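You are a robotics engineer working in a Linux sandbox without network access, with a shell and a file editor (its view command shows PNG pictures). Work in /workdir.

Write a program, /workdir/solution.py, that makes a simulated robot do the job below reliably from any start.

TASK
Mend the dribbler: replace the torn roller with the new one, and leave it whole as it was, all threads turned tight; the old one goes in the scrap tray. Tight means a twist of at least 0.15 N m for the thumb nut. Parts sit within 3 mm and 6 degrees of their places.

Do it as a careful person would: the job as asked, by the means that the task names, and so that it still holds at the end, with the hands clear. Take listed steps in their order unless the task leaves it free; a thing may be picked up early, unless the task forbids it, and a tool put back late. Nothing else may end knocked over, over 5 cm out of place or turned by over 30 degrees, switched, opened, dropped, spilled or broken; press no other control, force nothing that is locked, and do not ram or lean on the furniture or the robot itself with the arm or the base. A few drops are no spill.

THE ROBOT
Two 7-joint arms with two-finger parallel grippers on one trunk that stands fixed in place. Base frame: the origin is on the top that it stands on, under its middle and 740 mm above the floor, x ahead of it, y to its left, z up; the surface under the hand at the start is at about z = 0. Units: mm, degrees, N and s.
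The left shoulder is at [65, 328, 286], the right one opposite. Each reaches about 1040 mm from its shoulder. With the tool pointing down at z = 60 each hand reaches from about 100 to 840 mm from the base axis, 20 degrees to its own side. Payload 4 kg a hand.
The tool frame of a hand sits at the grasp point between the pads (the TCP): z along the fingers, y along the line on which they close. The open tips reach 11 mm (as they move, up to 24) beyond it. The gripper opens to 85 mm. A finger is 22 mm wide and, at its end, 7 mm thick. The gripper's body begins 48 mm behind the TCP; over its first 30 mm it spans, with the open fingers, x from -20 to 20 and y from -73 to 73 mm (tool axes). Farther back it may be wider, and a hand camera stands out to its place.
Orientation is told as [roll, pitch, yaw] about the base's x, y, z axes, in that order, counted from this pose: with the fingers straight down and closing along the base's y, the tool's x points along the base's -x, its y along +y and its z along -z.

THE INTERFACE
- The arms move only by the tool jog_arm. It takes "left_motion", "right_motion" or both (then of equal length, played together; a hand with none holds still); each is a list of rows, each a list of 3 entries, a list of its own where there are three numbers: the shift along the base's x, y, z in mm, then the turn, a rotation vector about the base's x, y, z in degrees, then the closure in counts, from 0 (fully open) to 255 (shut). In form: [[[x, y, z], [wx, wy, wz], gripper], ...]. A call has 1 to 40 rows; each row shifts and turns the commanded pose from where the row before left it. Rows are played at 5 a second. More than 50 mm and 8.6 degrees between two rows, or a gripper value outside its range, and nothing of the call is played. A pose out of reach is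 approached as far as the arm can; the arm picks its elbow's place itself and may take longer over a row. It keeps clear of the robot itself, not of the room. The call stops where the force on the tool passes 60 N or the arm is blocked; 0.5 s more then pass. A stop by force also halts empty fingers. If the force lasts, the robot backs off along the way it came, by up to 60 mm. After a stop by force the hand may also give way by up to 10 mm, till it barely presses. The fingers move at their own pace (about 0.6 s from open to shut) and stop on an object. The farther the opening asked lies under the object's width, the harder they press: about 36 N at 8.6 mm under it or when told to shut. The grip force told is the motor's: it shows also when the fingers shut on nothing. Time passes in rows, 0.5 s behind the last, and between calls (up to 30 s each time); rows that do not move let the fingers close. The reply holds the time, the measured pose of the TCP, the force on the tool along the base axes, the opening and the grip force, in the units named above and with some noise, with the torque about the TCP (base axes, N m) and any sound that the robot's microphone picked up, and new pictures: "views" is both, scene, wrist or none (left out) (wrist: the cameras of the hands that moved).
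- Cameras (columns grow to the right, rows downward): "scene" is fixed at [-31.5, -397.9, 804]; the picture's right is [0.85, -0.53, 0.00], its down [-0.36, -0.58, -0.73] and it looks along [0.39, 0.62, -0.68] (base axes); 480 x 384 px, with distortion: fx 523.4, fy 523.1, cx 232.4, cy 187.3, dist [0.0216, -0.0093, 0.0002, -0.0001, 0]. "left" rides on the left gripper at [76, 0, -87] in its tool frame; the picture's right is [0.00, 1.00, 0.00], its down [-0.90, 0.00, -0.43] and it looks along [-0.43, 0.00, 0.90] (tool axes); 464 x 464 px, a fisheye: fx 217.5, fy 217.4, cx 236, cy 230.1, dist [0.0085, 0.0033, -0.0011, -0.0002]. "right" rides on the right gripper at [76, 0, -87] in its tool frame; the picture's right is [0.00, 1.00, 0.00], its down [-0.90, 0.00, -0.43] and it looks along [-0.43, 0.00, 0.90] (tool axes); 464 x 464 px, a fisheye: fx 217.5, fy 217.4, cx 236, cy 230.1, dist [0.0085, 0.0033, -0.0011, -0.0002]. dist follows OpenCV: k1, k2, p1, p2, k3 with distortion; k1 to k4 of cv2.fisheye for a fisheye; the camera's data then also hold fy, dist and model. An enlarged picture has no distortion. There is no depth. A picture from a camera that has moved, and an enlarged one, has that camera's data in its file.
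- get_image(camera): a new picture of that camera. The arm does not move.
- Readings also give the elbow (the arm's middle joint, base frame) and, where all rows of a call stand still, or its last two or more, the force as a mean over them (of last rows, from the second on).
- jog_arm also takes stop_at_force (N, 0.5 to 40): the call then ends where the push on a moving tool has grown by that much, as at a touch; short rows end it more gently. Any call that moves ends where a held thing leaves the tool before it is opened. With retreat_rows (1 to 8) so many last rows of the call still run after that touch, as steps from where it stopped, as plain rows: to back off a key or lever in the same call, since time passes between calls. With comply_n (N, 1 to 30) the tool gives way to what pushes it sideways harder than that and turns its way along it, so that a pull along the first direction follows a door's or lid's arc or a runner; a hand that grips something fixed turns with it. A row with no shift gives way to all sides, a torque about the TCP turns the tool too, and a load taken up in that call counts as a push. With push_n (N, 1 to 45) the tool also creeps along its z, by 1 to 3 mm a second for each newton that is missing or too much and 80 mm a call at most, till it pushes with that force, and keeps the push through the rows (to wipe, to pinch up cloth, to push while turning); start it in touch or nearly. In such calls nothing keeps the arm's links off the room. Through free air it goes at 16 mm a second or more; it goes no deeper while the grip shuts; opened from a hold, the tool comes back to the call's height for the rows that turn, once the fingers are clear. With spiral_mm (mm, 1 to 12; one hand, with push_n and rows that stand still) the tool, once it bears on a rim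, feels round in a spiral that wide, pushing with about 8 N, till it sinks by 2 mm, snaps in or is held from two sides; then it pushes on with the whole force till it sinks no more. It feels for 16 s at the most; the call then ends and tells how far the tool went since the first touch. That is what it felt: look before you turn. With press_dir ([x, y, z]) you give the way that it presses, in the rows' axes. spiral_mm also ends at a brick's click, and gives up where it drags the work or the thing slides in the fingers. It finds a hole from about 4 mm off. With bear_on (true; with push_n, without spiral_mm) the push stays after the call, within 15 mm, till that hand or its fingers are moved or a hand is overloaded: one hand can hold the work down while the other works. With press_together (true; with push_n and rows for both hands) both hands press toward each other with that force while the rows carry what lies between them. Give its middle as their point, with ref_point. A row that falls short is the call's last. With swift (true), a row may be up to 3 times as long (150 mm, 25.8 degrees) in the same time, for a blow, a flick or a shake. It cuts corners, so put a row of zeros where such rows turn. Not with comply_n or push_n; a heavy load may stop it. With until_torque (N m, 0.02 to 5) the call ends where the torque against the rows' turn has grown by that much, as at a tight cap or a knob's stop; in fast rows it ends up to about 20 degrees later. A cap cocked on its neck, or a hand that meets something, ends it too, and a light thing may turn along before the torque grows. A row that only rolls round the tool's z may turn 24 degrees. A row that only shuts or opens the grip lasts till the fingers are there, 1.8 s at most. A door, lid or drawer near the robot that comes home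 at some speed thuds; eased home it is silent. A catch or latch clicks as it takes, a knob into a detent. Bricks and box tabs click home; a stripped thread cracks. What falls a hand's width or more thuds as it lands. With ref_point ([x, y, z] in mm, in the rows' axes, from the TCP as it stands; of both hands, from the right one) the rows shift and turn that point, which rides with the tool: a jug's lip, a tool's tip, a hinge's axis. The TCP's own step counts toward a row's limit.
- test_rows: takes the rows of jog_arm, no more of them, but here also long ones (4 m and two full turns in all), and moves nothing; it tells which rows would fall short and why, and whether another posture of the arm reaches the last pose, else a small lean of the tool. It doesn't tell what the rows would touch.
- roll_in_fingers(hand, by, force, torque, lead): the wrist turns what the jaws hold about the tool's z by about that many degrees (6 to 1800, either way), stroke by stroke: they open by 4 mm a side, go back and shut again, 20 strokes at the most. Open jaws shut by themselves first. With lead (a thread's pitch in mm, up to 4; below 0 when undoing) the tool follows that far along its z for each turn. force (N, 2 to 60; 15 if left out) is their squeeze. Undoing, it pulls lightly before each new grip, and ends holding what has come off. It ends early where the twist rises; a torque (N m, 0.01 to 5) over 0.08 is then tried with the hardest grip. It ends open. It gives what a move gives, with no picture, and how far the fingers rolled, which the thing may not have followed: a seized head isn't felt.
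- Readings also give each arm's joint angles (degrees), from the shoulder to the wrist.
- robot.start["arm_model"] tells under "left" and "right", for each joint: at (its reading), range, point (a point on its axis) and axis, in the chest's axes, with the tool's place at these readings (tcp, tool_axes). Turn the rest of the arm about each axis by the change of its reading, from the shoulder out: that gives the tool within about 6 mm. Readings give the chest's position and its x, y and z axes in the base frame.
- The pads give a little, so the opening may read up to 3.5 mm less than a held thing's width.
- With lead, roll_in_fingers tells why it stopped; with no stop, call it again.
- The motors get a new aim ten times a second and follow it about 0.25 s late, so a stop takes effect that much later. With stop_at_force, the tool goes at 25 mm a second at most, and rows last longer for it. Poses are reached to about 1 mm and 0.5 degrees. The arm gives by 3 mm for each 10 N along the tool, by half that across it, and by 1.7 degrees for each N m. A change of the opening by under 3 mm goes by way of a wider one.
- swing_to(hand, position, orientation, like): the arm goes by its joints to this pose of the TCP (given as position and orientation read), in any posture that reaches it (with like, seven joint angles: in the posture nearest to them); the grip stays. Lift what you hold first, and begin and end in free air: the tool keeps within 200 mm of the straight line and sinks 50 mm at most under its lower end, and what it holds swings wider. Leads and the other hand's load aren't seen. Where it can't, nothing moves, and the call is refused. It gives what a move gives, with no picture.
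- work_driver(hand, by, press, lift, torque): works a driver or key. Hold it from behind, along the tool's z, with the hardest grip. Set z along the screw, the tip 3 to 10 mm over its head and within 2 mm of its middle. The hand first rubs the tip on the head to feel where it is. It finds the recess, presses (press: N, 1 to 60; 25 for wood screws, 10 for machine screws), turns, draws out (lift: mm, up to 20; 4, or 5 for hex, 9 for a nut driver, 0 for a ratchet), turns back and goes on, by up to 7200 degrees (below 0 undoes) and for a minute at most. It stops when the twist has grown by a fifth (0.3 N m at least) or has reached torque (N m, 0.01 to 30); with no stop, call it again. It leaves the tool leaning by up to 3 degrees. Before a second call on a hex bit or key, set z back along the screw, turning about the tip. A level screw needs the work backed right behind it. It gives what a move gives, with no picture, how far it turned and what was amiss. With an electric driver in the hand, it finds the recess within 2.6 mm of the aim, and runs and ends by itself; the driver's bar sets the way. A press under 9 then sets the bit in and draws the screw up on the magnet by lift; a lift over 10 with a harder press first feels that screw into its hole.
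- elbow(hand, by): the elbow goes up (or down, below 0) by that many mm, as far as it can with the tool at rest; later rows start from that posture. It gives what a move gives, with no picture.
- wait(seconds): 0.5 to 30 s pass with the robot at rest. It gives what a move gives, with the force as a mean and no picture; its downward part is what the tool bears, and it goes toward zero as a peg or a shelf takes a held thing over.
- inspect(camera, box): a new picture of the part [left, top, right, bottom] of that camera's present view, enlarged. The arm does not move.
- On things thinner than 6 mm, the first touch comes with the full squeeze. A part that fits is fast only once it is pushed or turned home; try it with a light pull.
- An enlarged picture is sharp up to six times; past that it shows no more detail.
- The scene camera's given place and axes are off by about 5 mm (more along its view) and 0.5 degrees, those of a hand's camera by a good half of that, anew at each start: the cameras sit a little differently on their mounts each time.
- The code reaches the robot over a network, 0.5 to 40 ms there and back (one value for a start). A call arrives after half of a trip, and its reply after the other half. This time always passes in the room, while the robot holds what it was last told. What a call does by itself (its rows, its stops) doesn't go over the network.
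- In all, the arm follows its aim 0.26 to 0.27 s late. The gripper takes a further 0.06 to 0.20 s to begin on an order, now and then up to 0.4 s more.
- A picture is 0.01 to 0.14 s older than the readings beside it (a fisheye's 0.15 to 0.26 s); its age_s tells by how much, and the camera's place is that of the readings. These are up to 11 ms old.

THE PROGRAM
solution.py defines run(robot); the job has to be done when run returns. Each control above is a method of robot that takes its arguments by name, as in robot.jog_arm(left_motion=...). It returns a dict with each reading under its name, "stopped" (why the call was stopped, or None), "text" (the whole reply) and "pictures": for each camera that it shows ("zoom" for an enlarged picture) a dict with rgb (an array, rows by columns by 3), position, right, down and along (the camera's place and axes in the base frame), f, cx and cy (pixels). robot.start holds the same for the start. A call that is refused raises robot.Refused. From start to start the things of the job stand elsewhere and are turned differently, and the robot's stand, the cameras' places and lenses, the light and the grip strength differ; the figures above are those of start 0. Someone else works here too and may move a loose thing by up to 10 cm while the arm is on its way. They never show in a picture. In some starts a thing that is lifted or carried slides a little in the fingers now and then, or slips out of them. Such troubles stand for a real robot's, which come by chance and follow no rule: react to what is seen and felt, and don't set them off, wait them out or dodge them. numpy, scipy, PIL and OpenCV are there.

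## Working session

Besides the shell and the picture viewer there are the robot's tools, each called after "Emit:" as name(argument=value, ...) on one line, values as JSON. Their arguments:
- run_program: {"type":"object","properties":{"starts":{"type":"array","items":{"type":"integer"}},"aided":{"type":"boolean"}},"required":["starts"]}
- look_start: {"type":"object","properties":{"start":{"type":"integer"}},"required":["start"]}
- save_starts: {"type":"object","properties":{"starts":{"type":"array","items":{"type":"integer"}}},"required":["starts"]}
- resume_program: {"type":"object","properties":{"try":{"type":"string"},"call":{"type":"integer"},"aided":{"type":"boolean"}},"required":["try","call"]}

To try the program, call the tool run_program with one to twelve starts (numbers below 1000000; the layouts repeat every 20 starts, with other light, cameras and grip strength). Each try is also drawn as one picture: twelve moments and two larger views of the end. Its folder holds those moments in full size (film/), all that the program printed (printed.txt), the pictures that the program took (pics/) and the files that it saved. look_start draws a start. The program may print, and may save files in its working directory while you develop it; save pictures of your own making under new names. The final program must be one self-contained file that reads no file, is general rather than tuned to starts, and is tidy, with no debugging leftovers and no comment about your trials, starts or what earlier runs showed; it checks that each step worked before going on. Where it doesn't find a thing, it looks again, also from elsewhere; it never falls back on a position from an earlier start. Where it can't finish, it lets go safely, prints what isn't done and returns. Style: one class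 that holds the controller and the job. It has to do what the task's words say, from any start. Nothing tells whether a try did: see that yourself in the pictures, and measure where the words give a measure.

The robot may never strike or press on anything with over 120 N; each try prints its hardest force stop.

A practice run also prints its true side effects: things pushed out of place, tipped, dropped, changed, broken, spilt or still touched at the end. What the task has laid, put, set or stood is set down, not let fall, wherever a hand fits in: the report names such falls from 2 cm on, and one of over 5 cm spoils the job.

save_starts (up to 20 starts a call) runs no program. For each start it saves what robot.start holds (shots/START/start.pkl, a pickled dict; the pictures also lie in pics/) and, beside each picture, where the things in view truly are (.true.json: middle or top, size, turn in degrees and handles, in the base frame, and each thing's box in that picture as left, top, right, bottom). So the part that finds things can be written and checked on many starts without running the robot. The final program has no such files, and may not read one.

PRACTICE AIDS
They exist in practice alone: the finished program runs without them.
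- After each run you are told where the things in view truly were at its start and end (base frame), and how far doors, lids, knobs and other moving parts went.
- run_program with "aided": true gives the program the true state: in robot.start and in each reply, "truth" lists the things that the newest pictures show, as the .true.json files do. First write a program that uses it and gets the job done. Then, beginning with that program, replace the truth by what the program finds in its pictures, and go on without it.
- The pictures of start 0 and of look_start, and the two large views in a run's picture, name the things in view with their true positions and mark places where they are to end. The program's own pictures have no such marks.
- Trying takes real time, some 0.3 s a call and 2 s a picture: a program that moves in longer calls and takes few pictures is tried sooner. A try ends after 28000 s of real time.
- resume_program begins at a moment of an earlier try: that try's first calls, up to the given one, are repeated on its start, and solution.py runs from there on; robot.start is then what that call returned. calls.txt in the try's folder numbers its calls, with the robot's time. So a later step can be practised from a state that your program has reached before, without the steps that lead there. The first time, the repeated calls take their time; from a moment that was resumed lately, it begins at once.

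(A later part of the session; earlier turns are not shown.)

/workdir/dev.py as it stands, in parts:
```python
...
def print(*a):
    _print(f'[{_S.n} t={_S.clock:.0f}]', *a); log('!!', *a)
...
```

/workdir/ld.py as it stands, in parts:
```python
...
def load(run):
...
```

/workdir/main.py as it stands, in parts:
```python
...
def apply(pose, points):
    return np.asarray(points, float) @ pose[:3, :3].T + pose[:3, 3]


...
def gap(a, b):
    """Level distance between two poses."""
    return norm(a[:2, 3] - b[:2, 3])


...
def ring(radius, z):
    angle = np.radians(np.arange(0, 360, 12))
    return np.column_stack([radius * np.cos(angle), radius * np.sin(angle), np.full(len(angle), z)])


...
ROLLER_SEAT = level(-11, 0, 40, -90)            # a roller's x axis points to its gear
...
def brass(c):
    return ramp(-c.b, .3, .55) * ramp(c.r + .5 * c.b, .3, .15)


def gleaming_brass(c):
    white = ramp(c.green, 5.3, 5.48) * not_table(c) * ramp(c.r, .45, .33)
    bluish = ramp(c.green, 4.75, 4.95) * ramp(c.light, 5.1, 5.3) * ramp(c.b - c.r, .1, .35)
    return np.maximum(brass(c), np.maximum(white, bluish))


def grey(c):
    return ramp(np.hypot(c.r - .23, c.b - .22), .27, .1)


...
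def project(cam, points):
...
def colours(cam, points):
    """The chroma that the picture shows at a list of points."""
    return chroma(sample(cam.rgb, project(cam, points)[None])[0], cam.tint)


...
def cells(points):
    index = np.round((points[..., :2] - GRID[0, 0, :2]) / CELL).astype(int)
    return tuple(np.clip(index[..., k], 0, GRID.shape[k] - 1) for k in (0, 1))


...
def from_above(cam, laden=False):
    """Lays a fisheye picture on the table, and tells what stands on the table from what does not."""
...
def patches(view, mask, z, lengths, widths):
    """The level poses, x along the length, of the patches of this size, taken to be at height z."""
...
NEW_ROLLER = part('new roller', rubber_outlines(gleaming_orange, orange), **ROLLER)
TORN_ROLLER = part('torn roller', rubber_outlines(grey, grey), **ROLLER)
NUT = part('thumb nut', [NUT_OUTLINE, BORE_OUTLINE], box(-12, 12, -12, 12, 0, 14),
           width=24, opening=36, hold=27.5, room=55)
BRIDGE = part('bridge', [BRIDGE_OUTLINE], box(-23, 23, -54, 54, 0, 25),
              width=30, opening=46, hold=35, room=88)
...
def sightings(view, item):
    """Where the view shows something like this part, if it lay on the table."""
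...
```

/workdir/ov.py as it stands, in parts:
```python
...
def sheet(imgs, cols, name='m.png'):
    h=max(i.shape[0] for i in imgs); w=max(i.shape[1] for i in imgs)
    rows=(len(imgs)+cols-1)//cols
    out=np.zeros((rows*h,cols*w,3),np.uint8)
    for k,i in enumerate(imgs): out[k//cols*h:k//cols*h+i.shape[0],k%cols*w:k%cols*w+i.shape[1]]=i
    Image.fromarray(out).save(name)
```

```bash
cd /workdir && cat dev.py tw2.py tw3.py t19.py ld.py ov.py mk1.py; nproc
```

```text
# ======================= DEV HARNESS =======================
import pickle, time, traceback
np.set_printoptions(precision=2, suppress=True, linewidth=200)
_LOG = open('log.txt', 'w')
_S = SimpleNamespace(n=0, truth=[], m=None, depth=0, pics=[], clock=0)
def log(*a):
    _print(' ' * _S.depth, *a, file=_LOG); _LOG.flush()
_print = print
def print(*a):
    _print(f'[{_S.n} t={_S.clock:.0f}]', *a); log('!!', *a)
def P(p):
    if isinstance(p, np.ndarray) and p.shape == (4, 4):
        q = p @ DOWN if p[2, 2] < 0 else p
        return f'{p[:3, 3]} {Rotation.from_matrix(q[:3, :3]).as_euler("xyz", degrees=True)}'
    if isinstance(p, np.ndarray) and p.size > 20: return '[..]'
    if hasattr(p, 'name'): return p.name
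    if isinstance(p, tuple): return ' '.join(map(P, p))
    if isinstance(p, (SimpleNamespace, list)) or callable(p): return '.'
    return str(p)
class Proxy:
    def __init__(s, r): s.r = r; s.start = r.start; s.Refused = r.Refused
    def __getattr__(s, name):
        def f(**k):
            r = getattr(s.r, name)(**k); _S.n += 1; m = _S.m; h = m.hand
            if r.get('truth'): _S.truth = r['truth']
            if h + '_position' in r:
                _S.clock = r['clock']
                rows = k.get(h + '_motion', [])
                o = {a: b for a, b in k.items() if 'motion' not in a}
                log(f'#{_S.n} {r["clock"]:.0f} {len(rows)}r', o or '', r[h + '_position'], r[h + '_orientation'], 'F', r.get(h + '_mean force', r[h + '_contact_force']), 'M', r[h + '_moment'], 'w', r[h + '_gripper_width'], 'j7', r[h + '_joint angles'][6], 'ez', round(r[h + '_elbow'][2]), (r['stopped'] or '')[:110])
                extra = [l for l in r['text'].split('\n') if l and not l.startswith(('left_', 'right_', 'chest', 'clock')) and 'truth' not in l[:10]]
                extra = [l for l in extra if any(w in l.lower() for w in ('sound', 'thud', 'click', 'crack', 'hear', 'spiral', 'sank', 'short', 'reach'))]
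                if extra: log('   >>', ' | '.join(extra)[:300])
            else:
                log(f'#{_S.n}', name, k)
            return r
        return f
def truth(*names):
    for t in _S.truth:
        if any(n in t['name'] for n in names): log('   TRUTH', t['name'], t.get('centre'), t.get('yaw'), t.get('tilt'))
def _wrap(name, after=None):
    f = getattr(DribblerMender, name)
    def g(self, *a, **k):
        log('>', name, *map(P, a)); _S.depth += 1
        try:
            r = f(self, *a, **k)
            if r is not None and name not in ('survey',): log('=', P(r))
            if after: after(self, r, *a)
            return r
        finally: _S.depth -= 1
    setattr(DribblerMender, name, g)
def _keep(name):
    f = getattr(DribblerMender, name)
    def g(self, *a):
        cam = f(self, *a)
        _S.pics.append((_S.n, {k: v for k, v in vars(cam).items() if k != 'rgb'} | {'hidden': None if cam.hidden is None else np.packbits(cam.hidden)},
                        dict(tool=self.tool(), held=self.held, load=self.load and self.load.name, dribbler=self.dribbler, truth=_S.truth, mount=self.mounts[self.hand])))
        pickle.dump(_S.pics, open('pics.pkl', 'wb'))
        return cam
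    setattr(DribblerMender, name, g)
_keep('look'); _keep('look_close')
_fit = fit
def fit(scene, spread, reaches=(24, 12, 6, 3)):
    x, q = _fit(scene, spread, reaches); log('   fit', x, round(q, 2)); return x, q
for _n in ('stand_aside', 'survey', 'plan_grasp', 'take', 'fetch', 'find', 'pick_up', 'carry', 'change_to', 'look_down_on', 'look_round', 'lay', 'park', 'unscrew', 'put_nut_on', 'bears_twist', 'screw_on', 'straddle', 'start_thread', 'nut_is_down', 'free_place', 'scrap_torn_roller', 'bring_over', 'check_seated', 'seat_new_roller', 'seat_bridge', 'spot_part', 'let_go'):
    if hasattr(DribblerMender, _n): _wrap(_n)
_wrap('calibrate', lambda m, r: (log('dribbler', P(m.dribbler), 'mount', m.mounts[m.hand][:3, 3]), truth('bridge')))
_wrap('locate', lambda m, r, item, *a: truth(item.name))
_wrap('measure_load', lambda m, r: (log('held', P(m.held), 'world', P(m.tool() @ m.held)), truth(m.load.name)))
_wrap('find_tray', lambda m, r: (log('tray', P(m.tray)), truth('tray')))
def run(robot):
    m = _S.m = DribblerMender(Proxy(robot))
    if 'TWEAK' in globals(): TWEAK(m)
    try:
        m.mend()
    except Exception:
        print(traceback.format_exc())
    print('end')

# fault injection: DROPS[start] = {(item, nth carry of it): row at which the fingers open}
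def inject(m, drops):
    count = {}
    carry, proxy = m.carry, m.robot
    def rigged(goal):
        name = m.load.name; count[name] = count.get(name, 0) + 1
        at = drops.get((name, count[name]))
        if at is None: return carry(goal)
        real = Proxy.__getattr__(proxy, 'jog_arm')
        def jog(**k):
            del proxy.jog_arm
            rows = k[m.hand + '_motion']
            first = next(i for i, r in enumerate(rows) if np.hypot(*r[0][:2]) > .3 or i == len(rows) - 1)
            n = min(max(first + at if at >= 0 else len(rows) + at, 0), len(rows) - 1)
            wide = int((85 - m.load.width - 14) * 3)
            rows = rows[:n] + [[r[0], r[1], wide] for r in (rows + [m.row()] * 3)[n:n + 2]] + [m.row()] * 2
            print('INJECTED drop of', name, 'row', n, 'of', len(k[m.hand + '_motion']))
            r = real(**{m.hand + '_motion': rows})
            r = real(**{m.hand + '_motion': [[[0, 0, 0], [0, 0, 0], 255]]})
            return dict(r, stopped='the held thing left the tool')
        proxy.jog_arm = jog
        return carry(goal)
    m.carry = rigged

def shots(m, place, tag):
    for wrist in (100, -20):
        over = m.upright(np.r_[place[:2], 107], wrist)
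        for side in (55, 0):
            m.travel(over @ level(y=side), 36)
            m.look_close(apply(level(*place[:2]), box(-20, 20, -20, 20, 0, 24)))
    m.survey(); print(tag, _S.n, [(t['centre'], t['yaw'], t['tilt']) for t in _S.truth if 'nut' in t['name']])
    return min((np.array(t['centre']) for t in _S.truth if 'nut' in t['name']), key=lambda c: norm(c[:2] - place[:2]))
def turn_over(m, pose, shift=0):
    grasp, opening = m.plan_grasp(NUT, pose, None)
    m.travel(grasp @ level(z=-70), opening); m.move(grasp @ level(z=-42)); m.take(NUT, pose, grasp)
    goal = m.free_place(); m.carry(goal); held = m.held; m.lay(goal)
    return goal @ held
def run(robot):
    m = _S.m = DribblerMender(Proxy(robot))
    m.get_ready(); m.persist(m.calibrate)
    m.survey(); m.unscrew(m.studs[0]); goal = m.free_place(); m.carry(goal); m.lay(goal)
    c = shots(m, goal[:3, 3], 'upright')
    fake = level(c[0], c[1], 16) @ pitched(180)
    end = turn_over(m, fake)                       # really upright -> rim
    c = shots(m, apply(end, [0, 0, 7]), 'rim')
    n = end[:3, 2] * [1, 1, 0]; n /= norm(n)       # the fake axis; the real one is opposite
    yaw = np.degrees(np.arctan2(-n[1], -n[0]))
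    fake = level(*(c - 2 * n)[:2], 12, yaw) @ pitched(-90) @ level(z=-9)
    end = turn_over(m, fake)
    c = shots(m, apply(end, [0, 0, 7]), 'upside down')
from ov import *
import time,sys
D=load('017_start12')
ims=[]
for pair,sv in (((74,77),86),((80,83),86),((101,104),113),((107,110),113),((127,130),139),((133,136),139)):
    cam,s=D[sv]; view=from_above(cam)
    T=[t for t in s.truth if 'nut' in t['name'] and t['centre'][2]<30][0]
    c=level(*T['centre'])
    r=min(sightings(view,NUT),key=lambda p:gap(p,c))
    cams=[D[n][0] for n in pair]
    t=time.time(); fits=[fit_part(cams,NUT,g) for g in guesses_from(view.eye,NUT,r)]
    print(T['centre'],T['tilt'],'rough',r[:3,3],f'{time.time()-t:.1f}s')
    print('  ',' '.join(f"{q:.2f}/{np.degrees(np.arccos(p[2,2])):.0f}" for p,q in fits))
    p,q=max(fits,key=lambda f:f[1]); print('   best',apply(p,[0,0,7]),p[:3,2],'flipped q',fit_pose(cams,p@NUT_REVERSED,NUT.outlines,[8,8,6,.5,.5,15])[1])
    ims+=[cv2.resize(overlay(c,p,NUT.outlines),(400,400)) for c in cams]
sheet(ims,4)
from main import *
import pickle,glob
from PIL import Image
np.set_printoptions(precision=2,suppress=True,linewidth=190)
def load(run):
    p=pickle.load(open(f'runs/{run}/pics.pkl','rb'))
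    fs=sorted(f for f in glob.glob(f'runs/{run}/pics/*.png') if '/000_' not in f)
    fs.sort(key=lambda f:int(f.split('/')[-1].split('_')[0]))
    out={}
    for (n,c,s),f in zip(p,fs[-len(p):] if len(fs)>len(p) else fs):
        cam=SimpleNamespace(**c); cam.rgb=np.array(Image.open(f).convert('RGB'),np.float32); cam.file=f
        if cam.hidden is not None: cam.hidden=np.unpackbits(cam.hidden)[:cam.rgb.shape[0]*cam.rgb.shape[1]].reshape(cam.rgb.shape[:2])
        out[n]=(cam,SimpleNamespace(**s))
    return out
from ld import *
def overlay(cam, pose, outlines, extra=None, reach=6, scale=1):
    img=np.ascontiguousarray(cam.rgb.clip(0,255).astype(np.uint8))
    if scale!=1: img=cv2.resize(img,None,fx=scale,fy=scale,interpolation=cv2.INTER_CUBIC)
    S=lambda p: tuple(int(round(v)) for v in (np.array(p)+.5)*scale-.5)
    for o in outlines:
        px=project(cam,apply(pose,o.rim(cam,pose)))
        for a,b in zip(px,np.roll(px,-1,0)): cv2.line(img,S(a),S(b),(0,255,255),1)
        pts,n,m,_=trace(cam,pose,o,reach)
        for p in m: cv2.circle(img,S(p),1,(255,0,255),-1)
    if cam.hidden is not None:
        h=cv2.resize(cam.hidden,img.shape[1::-1],interpolation=cv2.INTER_NEAREST)
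        cs=cv2.findContours(h,cv2.RETR_LIST,cv2.CHAIN_APPROX_NONE)[0]; cv2.drawContours(img,cs,-1,(255,255,0),1)
    return img
def sheet(imgs, cols, name='m.png'):
    h=max(i.shape[0] for i in imgs); w=max(i.shape[1] for i in imgs)
    rows=(len(imgs)+cols-1)//cols
    out=np.zeros((rows*h,cols*w,3),np.uint8)
    for k,i in enumerate(imgs): out[k//cols*h:k//cols*h+i.shape[0],k%cols*w:k%cols*w+i.shape[1]]=i
    Image.fromarray(out).save(name)
from ld import *
import os,sys
N=[];S=[]
for run in sorted(os.listdir('runs')):
    if run<'011' or not os.path.exists(f'runs/{run}/pics.pkl'): continue
    try: D=load(run)
    except Exception as e: print(run,e); continue
    log=open(f'runs/{run}/log.txt').read().split('\n')
    ctx={}
    last=''
    for l in log:
        t=l.strip()
        if t.startswith('> '): last=t
        if t.startswith('#') and ('inspect' in t or 'get_image' in t): ctx[int(t[1:].split()[0])]=last
    for n,(c,s) in D.items():
        nuts=[t for t in s.truth if 'nut' in t['name']]
        c.rgb=c.rgb.astype(np.uint8)
        if c.dist is not None:
            if not s.load and s.dribbler is not None: S.append((run,n,c,s))
            continue
        k=ctx.get(n,'')
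        if ('thumb nut' in k and ('locate' in k or 'plan_grasp' in k)) or ('measure_load' in k and s.load=='thumb nut') or (run.startswith('017') and n>65):
            if not nuts: continue
            t=min(nuts,key=lambda t:norm(project(c,t['centre'])-232))
            if norm(project(c,t['centre'])-232)<190: N.append((run,n,c,s,t))
print(len(N),len(S)); pickle.dump((N,S),open('set1.pkl','wb'))
2
```

```bash
cd /workdir && time python3 t19.py; ls runs | tail -20
```

```text
[460.0, -211.0, 7.0] 0 rough [ 461.03 -210.72    0.  ] 11.0s
   0.99/1 1.00/1 0.24/180 0.12/180 0.10/0 0.31/89 0.31/89 0.30/89 0.27/92 0.23/89 0.33/89 0.32/89 0.27/91 0.30/89 0.27/90 0.35/89 0.32/89
   best [ 460.27 -210.71    7.12] [-0.    0.01  1.  ] flipped q 0.7216494845360825
[460.0, -211.0, 7.0] 0 rough [ 461.03 -210.72    0.  ] 10.1s
   0.99/0 0.99/0 0.12/180 0.11/0 0.00/0 0.29/90 0.28/91 0.33/91 0.32/89 0.34/89 0.33/90 0.29/90 0.29/91 0.30/91 0.30/90 0.34/89 0.33/90
   best [ 460.61 -210.76    8.18] [0. 0. 1.] flipped q 0.7357512953367875
[360.0, -279.0, 7.0] 180 rough [ 359.28 -280.2     0.  ] 11.1s
   0.75/179 0.73/179 0.06/180 0.05/0 0.00/0 0.33/91 0.28/90 0.40/89 0.38/90 0.40/90 0.28/90 0.26/91 0.27/91 0.37/89 0.36/89 0.37/90 0.28/90
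   best [ 359.48 -278.67    8.67] [-0.   -0.02 -1.  ] flipped q 0.16759776536312848
[360.0, -279.0, 7.0] 180 rough [ 359.28 -280.2     0.  ] 11.7s
   0.85/179 0.83/179 0.15/180 0.00/0 0.00/0 0.28/90 0.25/91 0.26/90 0.28/89 0.35/90 0.35/90 0.28/91 0.26/90 0.23/90 0.30/90 0.34/90 0.34/90
   best [ 359.83 -279.29    7.16] [-0.01 -0.   -1.  ] flipped q 0.697560975609756
[348.0, -357.0, 12.0] 90 rough [ 347.54 -356.5     0.  ] 10.7s
   0.44/180 0.46/0 0.46/0 0.47/180 0.15/180 0.29/89 0.80/91 0.80/91 0.80/91 0.80/91 0.78/91 0.26/89 0.79/91 0.80/91 0.80/91 0.80/91 0.79/91
   best [ 347.75 -356.51   13.32] [-0.23  0.97 -0.02] flipped q 0.4226415094339623
[348.0, -357.0, 12.0] 90 rough [ 347.54 -356.5     0.  ] 10.1s
   0.37/0 0.17/180 0.00/0 0.00/0 0.00/0 0.28/91 0.22/90 0.88/89 0.87/89 0.88/89 0.27/91 0.26/91 0.19/90 0.88/89 0.88/89 0.88/89 0.30/91
   best [ 348.19 -357.33   13.91] [-0.22  0.97  0.02] flipped q 0.5074074074074074
015_start11
015_start13
015_start14
015_start15
015_start16
015_start18
015_start4
015_start5
015_start7
015_start8
015_start9
016_start10
016_start18
016_start2
016_start5
016_start8
016_start9
017_start0
017_start12
017_start5
real	1m11.698s
user	1m5.592s
sys	0m0.454s
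```

View /workdir/m.png

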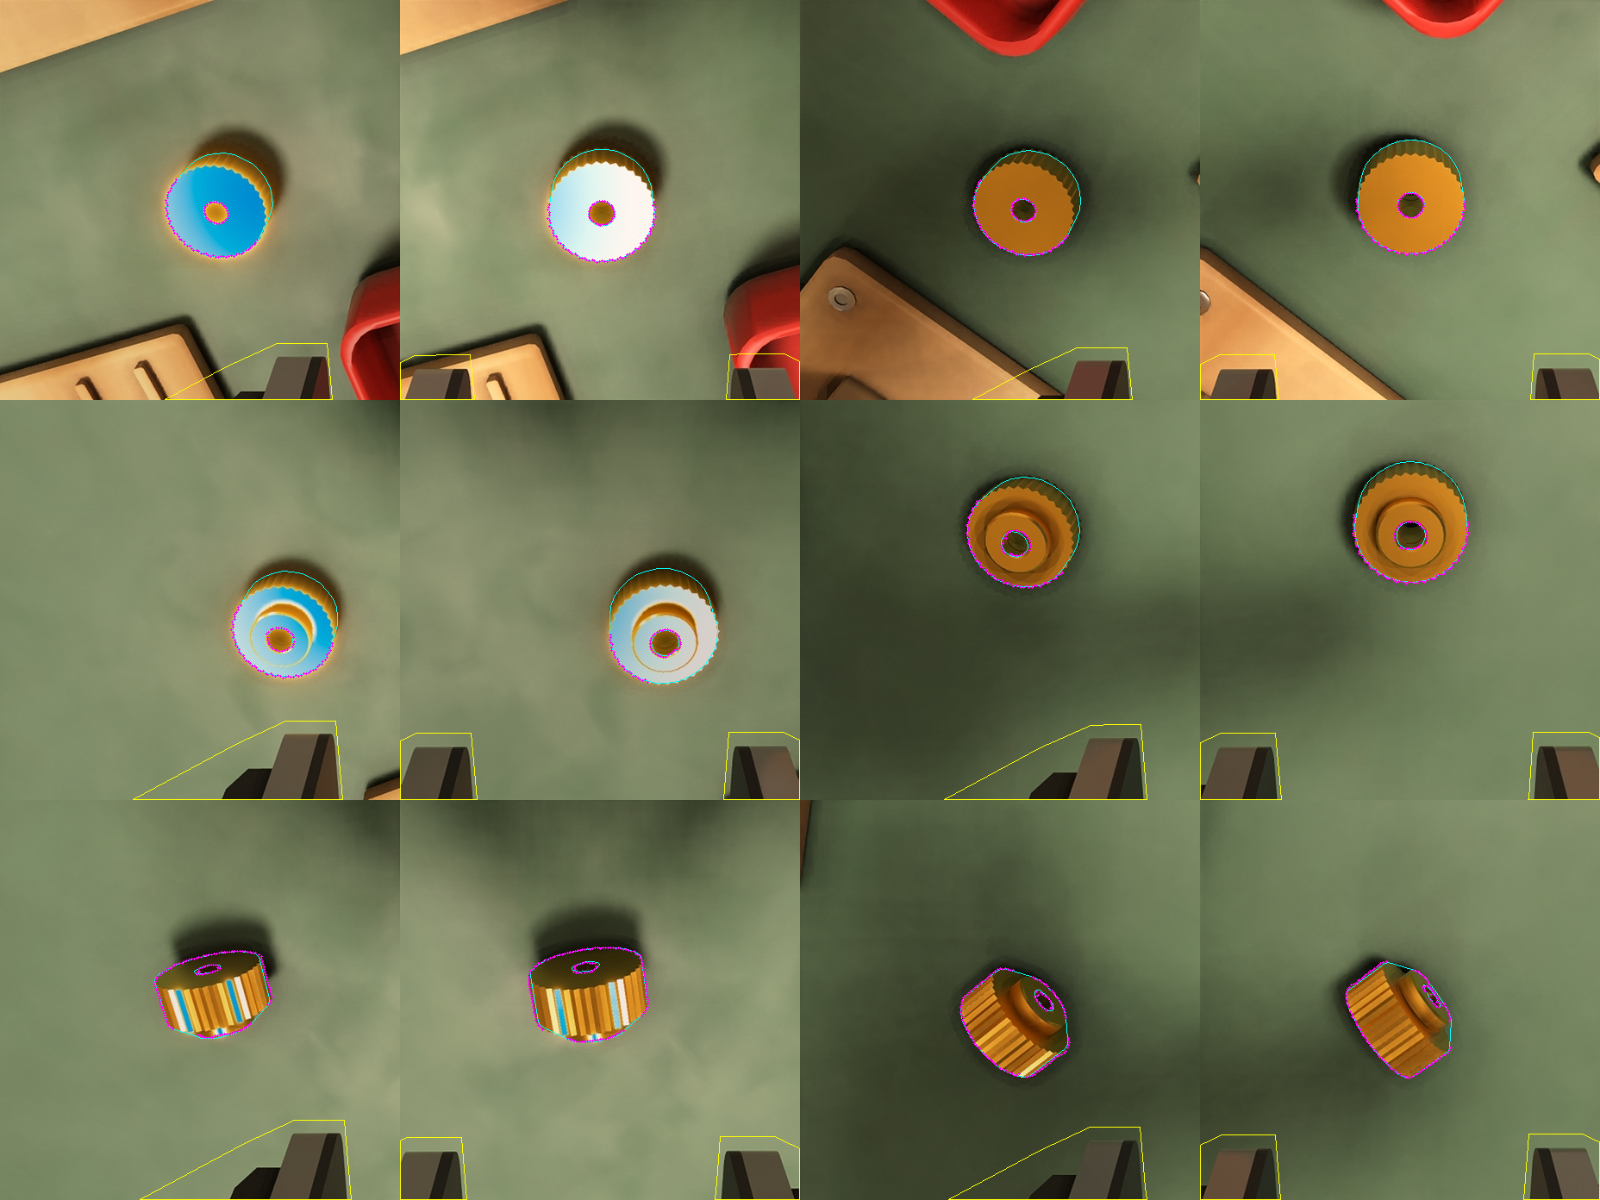

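```bash
cd /workdir && cat > t23.py <<'EOF'
from ld import *
import time
N,S=pickle.load(open('set1.pkl','rb'))
from collections import Counter
C=Counter(); t0=time.time(); bad=[]
for k,(run,n,c,s) in enumerate(S):
    c.rgb=c.rgb.astype(np.float32)
    view=from_above(c); c.rgb=c.rgb.astype(np.uint8)
    for item,key in ((NUT,'nut'),(NEW_ROLLER,'new roller'),(TORN_ROLLER,'torn'),(BRIDGE,'bridge')):
        T=[t for t in s.truth if key in t['name']]
        found=sightings(view,item)
        for p in found:
            # compare along sight line
            def d(t):
                cc=np.array(t['centre']); q=view.eye+(cc-view.eye)*(view.eye[2]-9)/(view.eye[2]-cc[2]); return norm(q[:2]-p[:2,3])
            if T and min(map(d,T))<20: C[key,'true']+=1
            else:
                C[key,'false']+=1; bad.append((key,run,n,apply(inv(s.dribbler),p[:3,3]).round(),p[:2,3].round(), min(s.truth,key=lambda t:norm(np.array(t['centre'])[:2]-p[:2,3]))['name']))
        for t in T:
            cc=np.array(t['centre'])
            if cc[2]<30 and view.seen[cells(cc)] and view.table[cells(cc)]:
                ok=any(norm(p[:2,3]-cc[:2])<20 for p in found)
                C[key,'seen' if ok else 'missed']+=1
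                if not ok: print('missed',key,run,n,cc,round(norm(cc[:2]-view.eye[:2])))
print(C,time.time()-t0, [t['name'] for t in s.truth])
pickle.dump(bad,open('bad.pkl','wb'))
for b in bad[::max(1,len(bad)//70)]: print(*b)
EOF
python3 t23.py
```

```text
Traceback (most recent call last):
  File "/workdir/t23.py", line 18, in <module>
    C[key,'false']+=1; bad.append((key,run,n,apply(inv(s.dribbler),p[:3,3]).round(),p[:2,3].round(), min(s.truth,key=lambda t:norm(np.array(t['centre'])[:2]-p[:2,3]))['name']))
                                                                                                     ~~~^^^^^^^^^^^^^^^^^^^^^^^^^^^^^^^^^^^^^^^^^^^^^^^^^^^^^^^^^^^^^^
  File "/workdir/t23.py", line 18, in <lambda>
    C[key,'false']+=1; bad.append((key,run,n,apply(inv(s.dribbler),p[:3,3]).round(),p[:2,3].round(), min(s.truth,key=lambda t:norm(np.array(t['centre'])[:2]-p[:2,3]))['name']))
                                                                                                                                            ~^^^^^^^^^^
KeyError: 'centre'
```

```bash
cd /workdir && sed -i "s/min(s.truth,key=/min([t for t in s.truth if 'centre' in t] or [dict(centre=[0,0,0],name='-')],key=/" t23.py && python3 t23.py
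```

```text
missed torn 011_start0 150 [ 447. -136.   13.] 222
missed torn 011_start0 158 [ 447. -136.   13.] 221
missed torn 011_start0 160 [ 447. -136.   13.] 220
missed torn 011_start0 177 [ 447. -136.   13.] 220
missed torn 011_start0 195 [ 447. -136.   13.] 219
missed torn 011_start0 249 [ 447. -136.   13.] 221
missed torn 011_start10 173 [ 443. -134.   13.] 219
missed torn 011_start10 175 [ 443. -134.   13.] 219
missed torn 011_start10 177 [ 443. -134.   13.] 219
missed torn 011_start10 179 [ 443. -134.   13.] 219
missed torn 011_start10 181 [ 443. -134.   13.] 219
missed torn 011_start10 183 [ 443. -134.   13.] 219
missed torn 011_start10 185 [ 443. -134.   13.] 219
missed new roller 011_start3 136 [425.  90.   9.] 106
missed torn 011_start3 150 [ 445. -134.   13.] 216
missed torn 011_start3 166 [ 445. -134.   13.] 213
missed torn 011_start3 168 [ 445. -134.   13.] 215
missed torn 011_start3 187 [ 445. -134.   13.] 219
missed torn 011_start3 189 [ 445. -134.   13.] 219
missed torn 011_start3 191 [ 445. -134.   13.] 218
missed torn 011_start3 193 [ 445. -134.   13.] 218
missed torn 011_start3 195 [ 445. -134.   13.] 218
missed torn 013_start10 143 [ 448. -135.   13.] 220
missed torn 013_start10 163 [ 448. -135.   13.] 219
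missed torn 013_start10 188 [ 448. -135.   13.] 223
missed torn 013_start10 212 [ 448. -135.   13.] 223
missed torn 013_start10 235 [ 448. -135.   13.] 220
missed torn 013_start10 304 [ 448. -135.   13.] 220
missed torn 013_start3 147 [ 444. -136.   13.] 219
missed torn 013_start3 167 [ 444. -136.   13.] 217
missed torn 013_start3 193 [ 444. -136.   13.] 219
missed torn 013_start3 217 [ 444. -136.   13.] 216
missed torn 013_start3 286 [ 444. -136.   13.] 219
missed torn 015_start1 157 [ 442. -134.   13.] 219
missed torn 015_start1 189 [ 442. -134.   13.] 217
missed torn 015_start1 202 [ 442. -134.   13.] 217
missed torn 015_start1 231 [ 442. -134.   13.] 219
missed torn 015_start1 303 [ 442. -134.   13.] 217
missed torn 015_start11 157 [171. -97.  13.] 211
missed torn 015_start11 190 [171. -97.  13.] 209
missed torn 015_start11 219 [171. -97.  13.] 210
missed torn 015_start11 233 [171. -97.  13.] 210
missed torn 015_start11 303 [171. -97.  13.] 210
missed torn 015_start13 155 [ 443. -135.   13.] 220
missed new roller 015_start13 180 [189. -10.   9.] 147
missed torn 015_start13 180 [ 443. -135.   13.] 220
missed new roller 015_start13 182 [189. -10.   9.] 157
missed torn 015_start13 182 [ 443. -135.   13.] 127
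missed torn 015_start13 184 [ 443. -135.   13.] 191
missed torn 015_start13 216 [ 443. -135.   13.] 219
missed torn 015_start13 246 [ 443. -135.   13.] 219
missed torn 015_start13 321 [ 443. -135.   13.] 218
missed torn 015_start14 155 [ 445. -134.   13.] 221
missed torn 015_start14 189 [ 445. -134.   13.] 224
missed torn 015_start14 220 [ 445. -134.   13.] 220
missed torn 015_start14 294 [ 445. -134.   13.] 223
missed new roller 015_start15 5 [179.  10.   9.] 146
missed new roller 015_start15 25 [179.  10.   9.] 148
missed new roller 015_start15 70 [179.  10.   9.] 149
missed new roller 015_start15 115 [179.  10.   9.] 149
missed new roller 015_start15 139 [179.  10.   9.] 151
missed new roller 015_start15 156 [179.  10.   9.] 149
missed torn 015_start15 156 [ 444. -134.   13.] 219
missed new roller 015_start15 158 [179.  10.   9.] 176
missed torn 015_start15 158 [ 444. -134.   13.] 129
missed new roller 015_start15 160 [179.  10.   9.] 233
missed torn 015_start15 160 [ 444. -134.   13.] 189
missed torn 015_start15 162 [ 444. -134.   13.] 361
missed torn 015_start15 192 [ 444. -134.   13.] 221
missed torn 015_start15 221 [ 444. -134.   13.] 219
missed torn 015_start15 290 [ 444. -134.   13.] 220
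missed torn 015_start16 156 [ 447. -135.   13.] 227
missed torn 015_start16 189 [ 447. -135.   13.] 225
missed torn 015_start16 219 [ 447. -135.   13.] 224
missed torn 015_start16 288 [ 447. -135.   13.] 225
missed torn 015_start18 156 [ 445. -134.   13.] 218
missed torn 015_start18 176 [ 445. -134.   13.] 218
missed torn 015_start18 195 [ 445. -134.   13.] 219
missed torn 015_start18 228 [ 445. -134.   13.] 218
missed torn 015_start18 257 [ 445. -134.   13.] 219
missed torn 015_start18 332 [ 445. -134.   13.] 218
missed torn 015_start18 334 [ 445. -134.   13.] 127
missed torn 015_start4 158 [ 444. -133.   13.] 218
missed torn 015_start4 188 [ 444. -133.   13.] 216
missed torn 015_start4 218 [ 444. -133.   13.] 218
missed torn 015_start4 295 [ 444. -133.   13.] 217
missed torn 015_start5 155 [ 446. -136.   13.] 222
missed torn 015_start5 189 [ 446. -136.   13.] 220
missed torn 015_start5 219 [ 446. -136.   13.] 224
missed torn 015_start5 246 [ 446. -136.   13.] 223
missed torn 015_start5 264 [ 446. -136.   13.] 222
missed torn 015_start5 289 [ 446. -136.   13.] 222
missed torn 015_start5 302 [ 446. -136.   13.] 221
missed torn 015_start5 315 [ 446. -136.   13.] 220
missed torn 015_start5 328 [ 446. -136.   13.] 222
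missed torn 015_start5 341 [ 446. -136.   13.] 223
missed torn 015_start7 155 [ 448. -136.   13.] 225
missed torn 015_start7 186 [ 448. -136.   13.] 226
missed torn 015_start7 216 [ 448. -136.   13.] 225
missed torn 015_start7 294 [ 448. -136.   13.] 225
missed torn 015_start8 185 [ 445. -135.   13.] 221
missed torn 015_start8 209 [ 445. -135.   13.] 220
missed torn 015_start8 225 [ 445. -135.   13.] 220
missed torn 015_start8 238 [ 445. -135.   13.] 221
missed torn 015_start8 244 [ 445. -135.   13.] 220
missed torn 015_start8 250 [ 445. -135.   13.] 221
missed torn 015_start8 256 [ 445. -135.   13.] 222
missed torn 015_start8 262 [ 445. -135.   13.] 221
missed torn 015_start8 268 [ 445. -135.   13.] 220
missed nut 015_start9 62 [305. 640.  12.] 592
missed nut 015_start9 73 [305. 640.  12.] 591
missed nut 015_start9 82 [305. 640.  12.] 589
missed nut 015_start9 93 [305. 640.  12.] 589
missed nut 015_start9 104 [305. 640.  12.] 591
missed nut 015_start9 115 [305. 640.  12.] 591
missed nut 015_start9 126 [305. 640.  12.] 592
missed torn 016_start10 154 [ 445. -133.   13.] 218
missed torn 016_start10 183 [ 445. -133.   13.] 217
missed torn 016_start10 212 [ 445. -133.   13.] 219
missed torn 016_start10 297 [ 445. -133.   13.] 216
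missed torn 016_start18 158 [ 446. -137.   13.] 223
missed torn 016_start18 171 [ 446. -137.   13.] 219
missed torn 016_start18 175 [ 446. -137.   13.] 312
missed torn 016_start18 200 [ 446. -137.   13.] 223
missed torn 016_start18 232 [ 446. -137.   13.] 220
missed torn 016_start18 263 [ 446. -137.   13.] 220
missed torn 016_start18 337 [ 446. -137.   13.] 222
missed torn 016_start2 163 [ 555. -204.   13.] 211
missed torn 016_start2 192 [ 555. -204.   13.] 210
missed torn 016_start2 221 [ 555. -204.   13.] 212
missed torn 016_start2 300 [ 555. -204.   13.] 210
missed new roller 016_start5 6 [380. -40.   9.] 110
missed new roller 016_start5 158 [381. -38.   9.] 103
missed torn 016_start5 158 [ 444. -137.   13.] 220
missed torn 016_start5 160 [ 444. -137.   13.] 127
missed torn 016_start5 191 [ 444. -137.   13.] 219
missed torn 016_start5 219 [ 444. -137.   13.] 221
missed torn 016_start5 235 [ 444. -137.   13.] 221
missed torn 016_start5 251 [ 444. -137.   13.] 219
missed torn 016_start5 264 [ 444. -137.   13.] 218
missed torn 016_start5 340 [ 444. -137.   13.] 222
missed torn 016_start8 155 [ 447. -134.   13.] 221
missed torn 016_start8 168 [ 447. -134.   13.] 221
missed torn 016_start8 197 [ 447. -134.   13.] 222
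missed torn 016_start8 226 [ 447. -134.   13.] 220
missed torn 016_start8 302 [ 447. -134.   13.] 218
missed torn 016_start9 153 [ 446. -135.   13.] 223
missed torn 016_start9 185 [ 446. -135.   13.] 222
missed torn 016_start9 213 [ 446. -135.   13.] 222
missed torn 016_start9 303 [ 446. -135.   13.] 222
missed new roller 017_start5 6 [380. -40.   9.] 109
Counter({('nut', 'true'): 1344, ('nut', 'false'): 463, ('nut', 'seen'): 348, ('bridge', 'true'): 273, ('torn', 'false'): 248, ('new roller', 'true'): 213, ('new roller', 'seen'): 186, ('torn', 'missed'): 130, ('bridge', 'seen'): 101, ('new roller', 'missed'): 14, ('nut', 'missed'): 7}) 96.20959520339966 ['new roller', 'bearing bridge', 'thumb nut', 'thumb nut', 'torn roller', 'scrap', 'roller rest', 'scrap tray', 'leaflet']
torn 011_start0 4 [-39.   5.   9.] [312. 102.] torn roller
nut 011_start0 136 [ 214. -651.    0.] [ 575. -551.] scrap tray
nut 011_start0 160 [ 206. -651.    0.] [ 567. -551.] torn roller
nut 011_start0 195 [ 37. -70.   0.] [397.  30.] bearing bridge
nut 011_start10 68 [-45.  34.   0.] [315. 134.] torn roller
nut 011_start10 145 [ 214. -647.    0.] [ 576. -546.] scrap tray
nut 011_start10 175 [-47. -68.   0.] [313.  32.] new roller
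nut 011_start10 183 [197. 674.   0.] [554. 775.] thumb nut
torn 011_start2 18 [-45.   1.   9.] [ 293. -129.] torn roller
torn 011_start3 70 [-44.   2.   9.] [316. 102.] torn roller
nut 011_start3 166 [ -6. -61.   0.] [353.  39.] thumb nut
torn 011_start3 189 [-44.   3.   9.] [316. 103.] new roller
nut 011_start3 195 [ 40. -69.   0.] [400.  31.] thumb nut
nut 013_start10 64 [208. 677.   0.] [569. 777.] leaflet
nut 013_start10 163 [ 211. -643.    0.] [ 570. -543.] torn roller
torn 013_start10 235 [-44.   2.   9.] [316. 102.] new roller
nut 013_start3 19 [ -71. -176.    0.] [290. -76.] roller rest
nut 013_start3 147 [ 212. -644.    0.] [ 574. -543.] torn roller
nut 013_start3 167 [ -9. -72.   0.] [352.  28.] thumb nut
nut 014_start10 4 [208. 687.   0.] [565. 787.] leaflet
torn 015_start1 26 [-44.   3.   9.] [316. 103.] torn roller
torn 015_start1 140 [-44.   3.   9.] [316. 103.] torn roller
nut 015_start1 202 [221. 675.   0.] [582. 775.] leaflet
torn 015_start11 26 [-44.   2.   9.] [316. 102.] torn roller
torn 015_start11 219 [-118. -173.    9.] [241. -73.] roller rest
nut 015_start13 24 [ 207. -644.    0.] [ 567. -544.] scrap tray
torn 015_start13 180 [-44.   3.   9.] [316. 103.] thumb nut
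nut 015_start13 321 [ 213. -645.    0.] [ 573. -545.] scrap tray
nut 015_start14 69 [ 210. -643.    0.] [ 570. -543.] scrap tray
torn 015_start14 155 [-44.   3.   9.] [316. 103.] thumb nut
torn 015_start15 25 [-45.   2.   9.] [315. 102.] torn roller
torn 015_start15 156 [-44.   2.   9.] [316. 102.] bearing bridge
torn 015_start15 221 [-44.   2.   9.] [316. 102.] new roller
torn 015_start16 25 [-45.   2.   9.] [315. 102.] torn roller
nut 015_start16 189 [-156.  -16.    0.] [204.  84.] bearing bridge
torn 015_start18 25 [-44.   1.   9.] [316. 101.] torn roller
torn 015_start18 228 [-44.   2.   9.] [316. 102.] new roller
torn 015_start4 4 [-44.   5.   9.] [315. 107.] torn roller
nut 015_start4 141 [-13. -61.   0.] [347.  39.] torn roller
torn 015_start4 218 [-45.   1.   9.] [315. 101.] new roller
nut 015_start5 69 [187. 677.   0.] [547. 777.] leaflet
torn 015_start5 189 [-46.   0.   9.] [314. 100.] new roller
torn 015_start5 315 [-44.   3.   9.] [316. 103.] new roller
torn 015_start7 24 [-44.   2.   9.] [316. 102.] torn roller
nut 015_start7 186 [-148.  -14.    0.] [212.  86.] bearing bridge
nut 015_start8 26 [ -25. -168.    0.] [335. -69.] roller rest
nut 015_start8 133 [ -2. -46.   0.] [358.  54.] bearing bridge
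nut 015_start8 185 [214. 675.   0.] [575. 775.] new roller
torn 015_start8 238 [-44.   1.   9.] [316. 101.] thumb nut
nut 015_start8 268 [197. 676.   0.] [558. 775.] new roller
nut 015_start9 64 [ 200. -648.    0.] [ 560. -548.] scrap tray
nut 015_start9 84 [ -60. -657.    0.] [ 300. -557.] scrap tray
torn 015_start9 106 [-43.   2.   9.] [317. 102.] bearing bridge
nut 016_start10 27 [206. 673.   0.] [565. 773.] leaflet
nut 016_start10 138 [ 213. -645.    0.] [ 574. -545.] scrap tray
torn 016_start10 183 [-45.   2.   9.] [315. 102.] new roller
torn 016_start10 297 [-45.   2.   9.] [315. 102.] new roller
nut 016_start18 142 [204. 678.   0.] [566. 777.] leaflet
nut 016_start18 232 [ -7. -33.  -0.] [353.  67.] new roller
nut 016_start2 26 [-14. -14.   0.] [ 325. -119.] torn roller
torn 016_start5 6 [-44.   3.   9.] [311. 104.] torn roller
torn 016_start5 142 [-44.   1.   9.] [316. 101.] torn roller
nut 016_start5 235 [-13. -17.   0.] [347.  83.] new roller
nut 016_start5 340 [ 214. -643.    0.] [ 575. -543.] torn roller
torn 016_start8 72 [-44.   2.   9.] [316. 102.] torn roller
nut 016_start8 168 [213. 678.   0.] [573. 778.] new roller
nut 016_start8 302 [210. 676.   0.] [571. 775.] leaflet
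nut 016_start9 70 [ 199. -641.    0.] [ 559. -541.] scrap tray
torn 016_start9 185 [-45.   2.   9.] [315. 102.] new roller
nut 017_start0 28 [ 210. -644.   -0.] [ 570. -544.] scrap tray
nut 017_start12 26 [-14. -14.   0.] [ 361. -154.] torn roller
torn 017_start5 26 [-44.   3.   9.] [316. 103.] torn roller
```

```bash
cd /workdir && cat > t24.py <<'EOF'
from ld import *
import time
N,S=pickle.load(open('set1.pkl','rb'))
R=[]; ims=[]
for k,(run,n,c,s) in enumerate(S):
    c.rgb=c.rgb.astype(np.float32)
    view=from_above(c)
    T=[t for t in s.truth if 'nut' in t['name']]
    cc=view.c
    masks = (~view.bare, ndimage.binary_closing(brass(cc) > .5), ndimage.binary_closing(gleaming_brass(cc) > .5))
    for mi,mask in enumerate(masks):
        for p in patches(view, mask, 9, (19, 42), (11, 38)):
            def d(t):
                cc=np.array(t['centre']); q=view.eye+(cc-view.eye)*(view.eye[2]-9)/(view.eye[2]-cc[2]); return norm(q[:2]-p[:2,3])
            t=min(T,key=d) if T else None
            ok=bool(T) and d(t)<20
            disc=np.vstack([apply(p,ring(r,0)) for r in (3,5,7)])
            col=colours(c,disc)
            bare=view.bare[cells(apply(p,ring(28,0)))].mean()
            R.append((ok,mi,brass(col).mean(),gleaming_brass(col).mean(),bare,gap(p,s.dribbler),t['centre'][2] if ok else -1,run,n))
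            if not ok and gap(p,s.dribbler)<400:
                px=project(c,p[:3,3]).round().astype(int)
                im=np.pad(c.rgb.astype(np.uint8),((30,30),(30,30),(0,0)))[px[1]:px[1]+60,px[0]:px[0]+60]
                im=cv2.resize(im,(120,120),interpolation=cv2.INTER_CUBIC)
                cv2.putText(im,f'{mi} {R[-1][2]:.1f} {R[-1][3]:.1f}',(2,12),0,.45,(255,255,255),1)
                ims.append(im)
    c.rgb=None
pickle.dump(R,open('R.pkl','wb'))
from ov import sheet
print(len(ims)); sheet(ims[::max(1,len(ims)//96)][:96],12)
A=np.array([r[:7] for r in R],float)
for ok in (1,0):
  for mi in range(3):
    a=A[(A[:,0]==ok)&(A[:,1]==mi)&(A[:,6]<30)]
    if len(a): print(ok,mi,len(a),'brass',np.percentile(a[:,2],[0,5,50,95,100]),'gleam',np.percentile(a[:,3],[0,5,50,95,100]),'bare',np.percentile(a[:,4],[0,5,50,95,100]))
EOF
python3 t24.py
```

```text
203
1 0 345 brass [0. 0. 1. 1. 1.] gleam [0.48 0.62 1.   1.   1.  ] bare [0.77 1.   1.   1.   1.  ]
1 1 295 brass [0.63 0.94 1.   1.   1.  ] gleam [0.64 0.94 1.   1.   1.  ] bare [0.83 1.   1.   1.   1.  ]
1 2 348 brass [0. 0. 1. 1. 1.] gleam [0.44 0.6  1.   1.   1.  ] bare [0.8 1.  1.  1.  1. ]
0 0 166 brass [0.   0.   0.   0.   0.03] gleam [0.   0.   0.   0.   0.03] bare [0.3  0.37 0.43 0.6  0.63]
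0 1 53 brass [0.31 0.35 0.51 0.66 0.78] gleam [0.33 0.35 0.51 0.66 0.78] bare [0. 0. 0. 0. 0.]
0 2 244 brass [0.   0.   0.   0.58 0.78] gleam [0.12 0.27 0.6  0.87 1.  ] bare [0.   0.   0.17 0.53 0.63]
```

View /workdir/m.png

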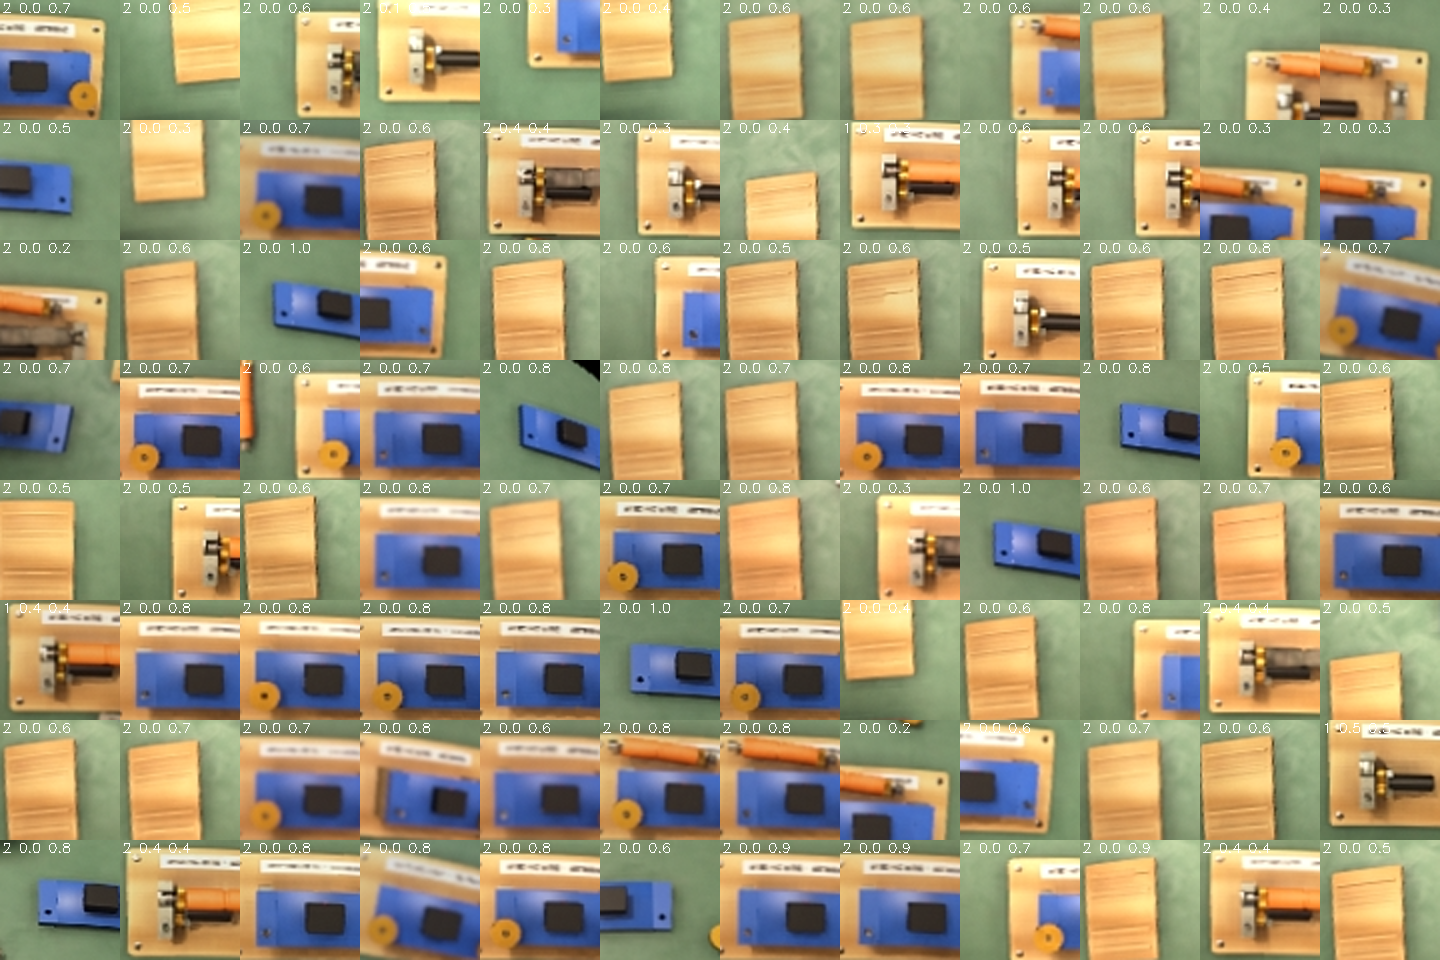

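```bash
cd /workdir && cat > t25.py <<'EOF'
from ld import *
from ov import sheet
N,S=pickle.load(open('set1.pkl','rb'))
ims=[]
for k,(run,n,c,s) in enumerate(S):
    T=[t for t in s.truth if 'torn' in t['name']]; B=[t for t in s.truth if 'bridge' in t['name']]
    if not T or not B or T[0]['centre'][2]<35 or B[0]['centre'][2]>35: continue
    c.rgb=c.rgb.astype(np.float32)
    pose=s.dribbler@ROLLER_SEAT
    a=colours(c,apply(pose,[[x,y,8] for x in range(-30,26,3) for y in (-4,0,4)]))
    l=colours(c,apply(s.dribbler,[[x,y,8] for x in (-47,-45,-43) for y in range(-30,30,3)]))
    t=colours(c,apply(s.dribbler,[[x,y,0] for x in (-70,60) for y in range(-60,60,3)]))
    print(run,n,'torn',np.array([np.median(a.r),np.median(a.b),np.median(a.light),np.percentile(a.light,90),grey(a).mean()]),'label',np.array([np.median(l.r),np.median(l.b),np.median(l.light)]),'table',np.array([np.median(t.light)]))
    px=project(c,pose[:3,3]).round().astype(int)
    ims.append(cv2.resize(np.pad(c.rgb.astype(np.uint8),((50,50),(50,50),(0,0)))[px[1]:px[1]+100,px[0]:px[0]+100],(200,200),interpolation=cv2.INTER_CUBIC))
sheet(ims[:28],7)
EOF
python3 t25.py
```

```text
011_start0 136 torn [0.32 0.05 4.99 5.13 0.47] label [0.22 0.18 5.49] table [5.09]
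011_start10 159 torn [0.31 0.05 4.94 5.05 0.47] label [ 0.51 -0.28  5.49] table [5.]
011_start3 136 torn [0.31 0.05 4.97 5.09 0.49] label [0.18 0.18 5.47] table [5.08]
013_start10 128 torn [0.32 0.04 4.87 5.02 0.42] label [ 0.54 -0.32  5.49] table [4.93]
013_start3 132 torn [0.31 0.05 4.96 5.11 0.48] label [0.18 0.2  5.5 ] table [5.11]
015_start1 140 torn [0.32 0.05 4.73 4.9  0.43] label [0.21 0.19 5.31] table [4.8]
015_start11 140 torn [0.33 0.06 4.75 4.93 0.44] label [0.23 0.15 5.43] table [4.85]
015_start13 138 torn [0.31 0.05 4.88 5.02 0.46] label [0.19 0.18 5.5 ] table [4.97]
015_start14 138 torn [0.32 0.06 4.9  5.03 0.5 ] label [0.18 0.17 5.53] table [4.92]
015_start15 139 torn [0.32 0.06 4.95 5.06 0.48] label [0.2  0.19 5.49] table [5.]
015_start16 139 torn [0.32 0.04 4.85 5.02 0.4 ] label [0.19 0.18 5.39] table [4.92]
015_start18 139 torn [0.32 0.04 4.8  4.94 0.43] label [0.22 0.17 5.31] table [4.88]
015_start4 141 torn [0.32 0.06 5.04 5.18 0.5 ] label [0.12 0.22 5.57] table [5.06]
015_start5 138 torn [0.32 0.06 4.91 5.02 0.51] label [0.22 0.19 5.45] table [5.06]
015_start7 138 torn [0.32 0.06 4.75 4.86 0.49] label [0.23 0.17 5.45] table [4.81]
015_start8 168 torn [0.31 0.05 5.06 5.21 0.43] label [0.17 0.21 5.51] table [5.2]
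016_start10 138 torn [0.32 0.05 4.93 5.05 0.46] label [ 0.53 -0.3   5.51] table [4.96]
016_start18 142 torn [0.31 0.04 4.84 4.99 0.42] label [0.22 0.17 5.35] table [4.92]
016_start2 147 torn [0.31 0.03 4.87 4.98 0.4 ] label [0.21 0.16 5.41] table [4.96]
016_start5 142 torn [0.31 0.06 4.82 4.96 0.5 ] label [0.23 0.19 5.37] table [4.99]
016_start8 139 torn [0.32 0.04 4.92 5.05 0.4 ] label [0.2  0.18 5.5 ] table [5.01]
016_start9 137 torn [0.33 0.05 4.77 4.94 0.41] label [0.22 0.16 5.37] table [4.82]
```

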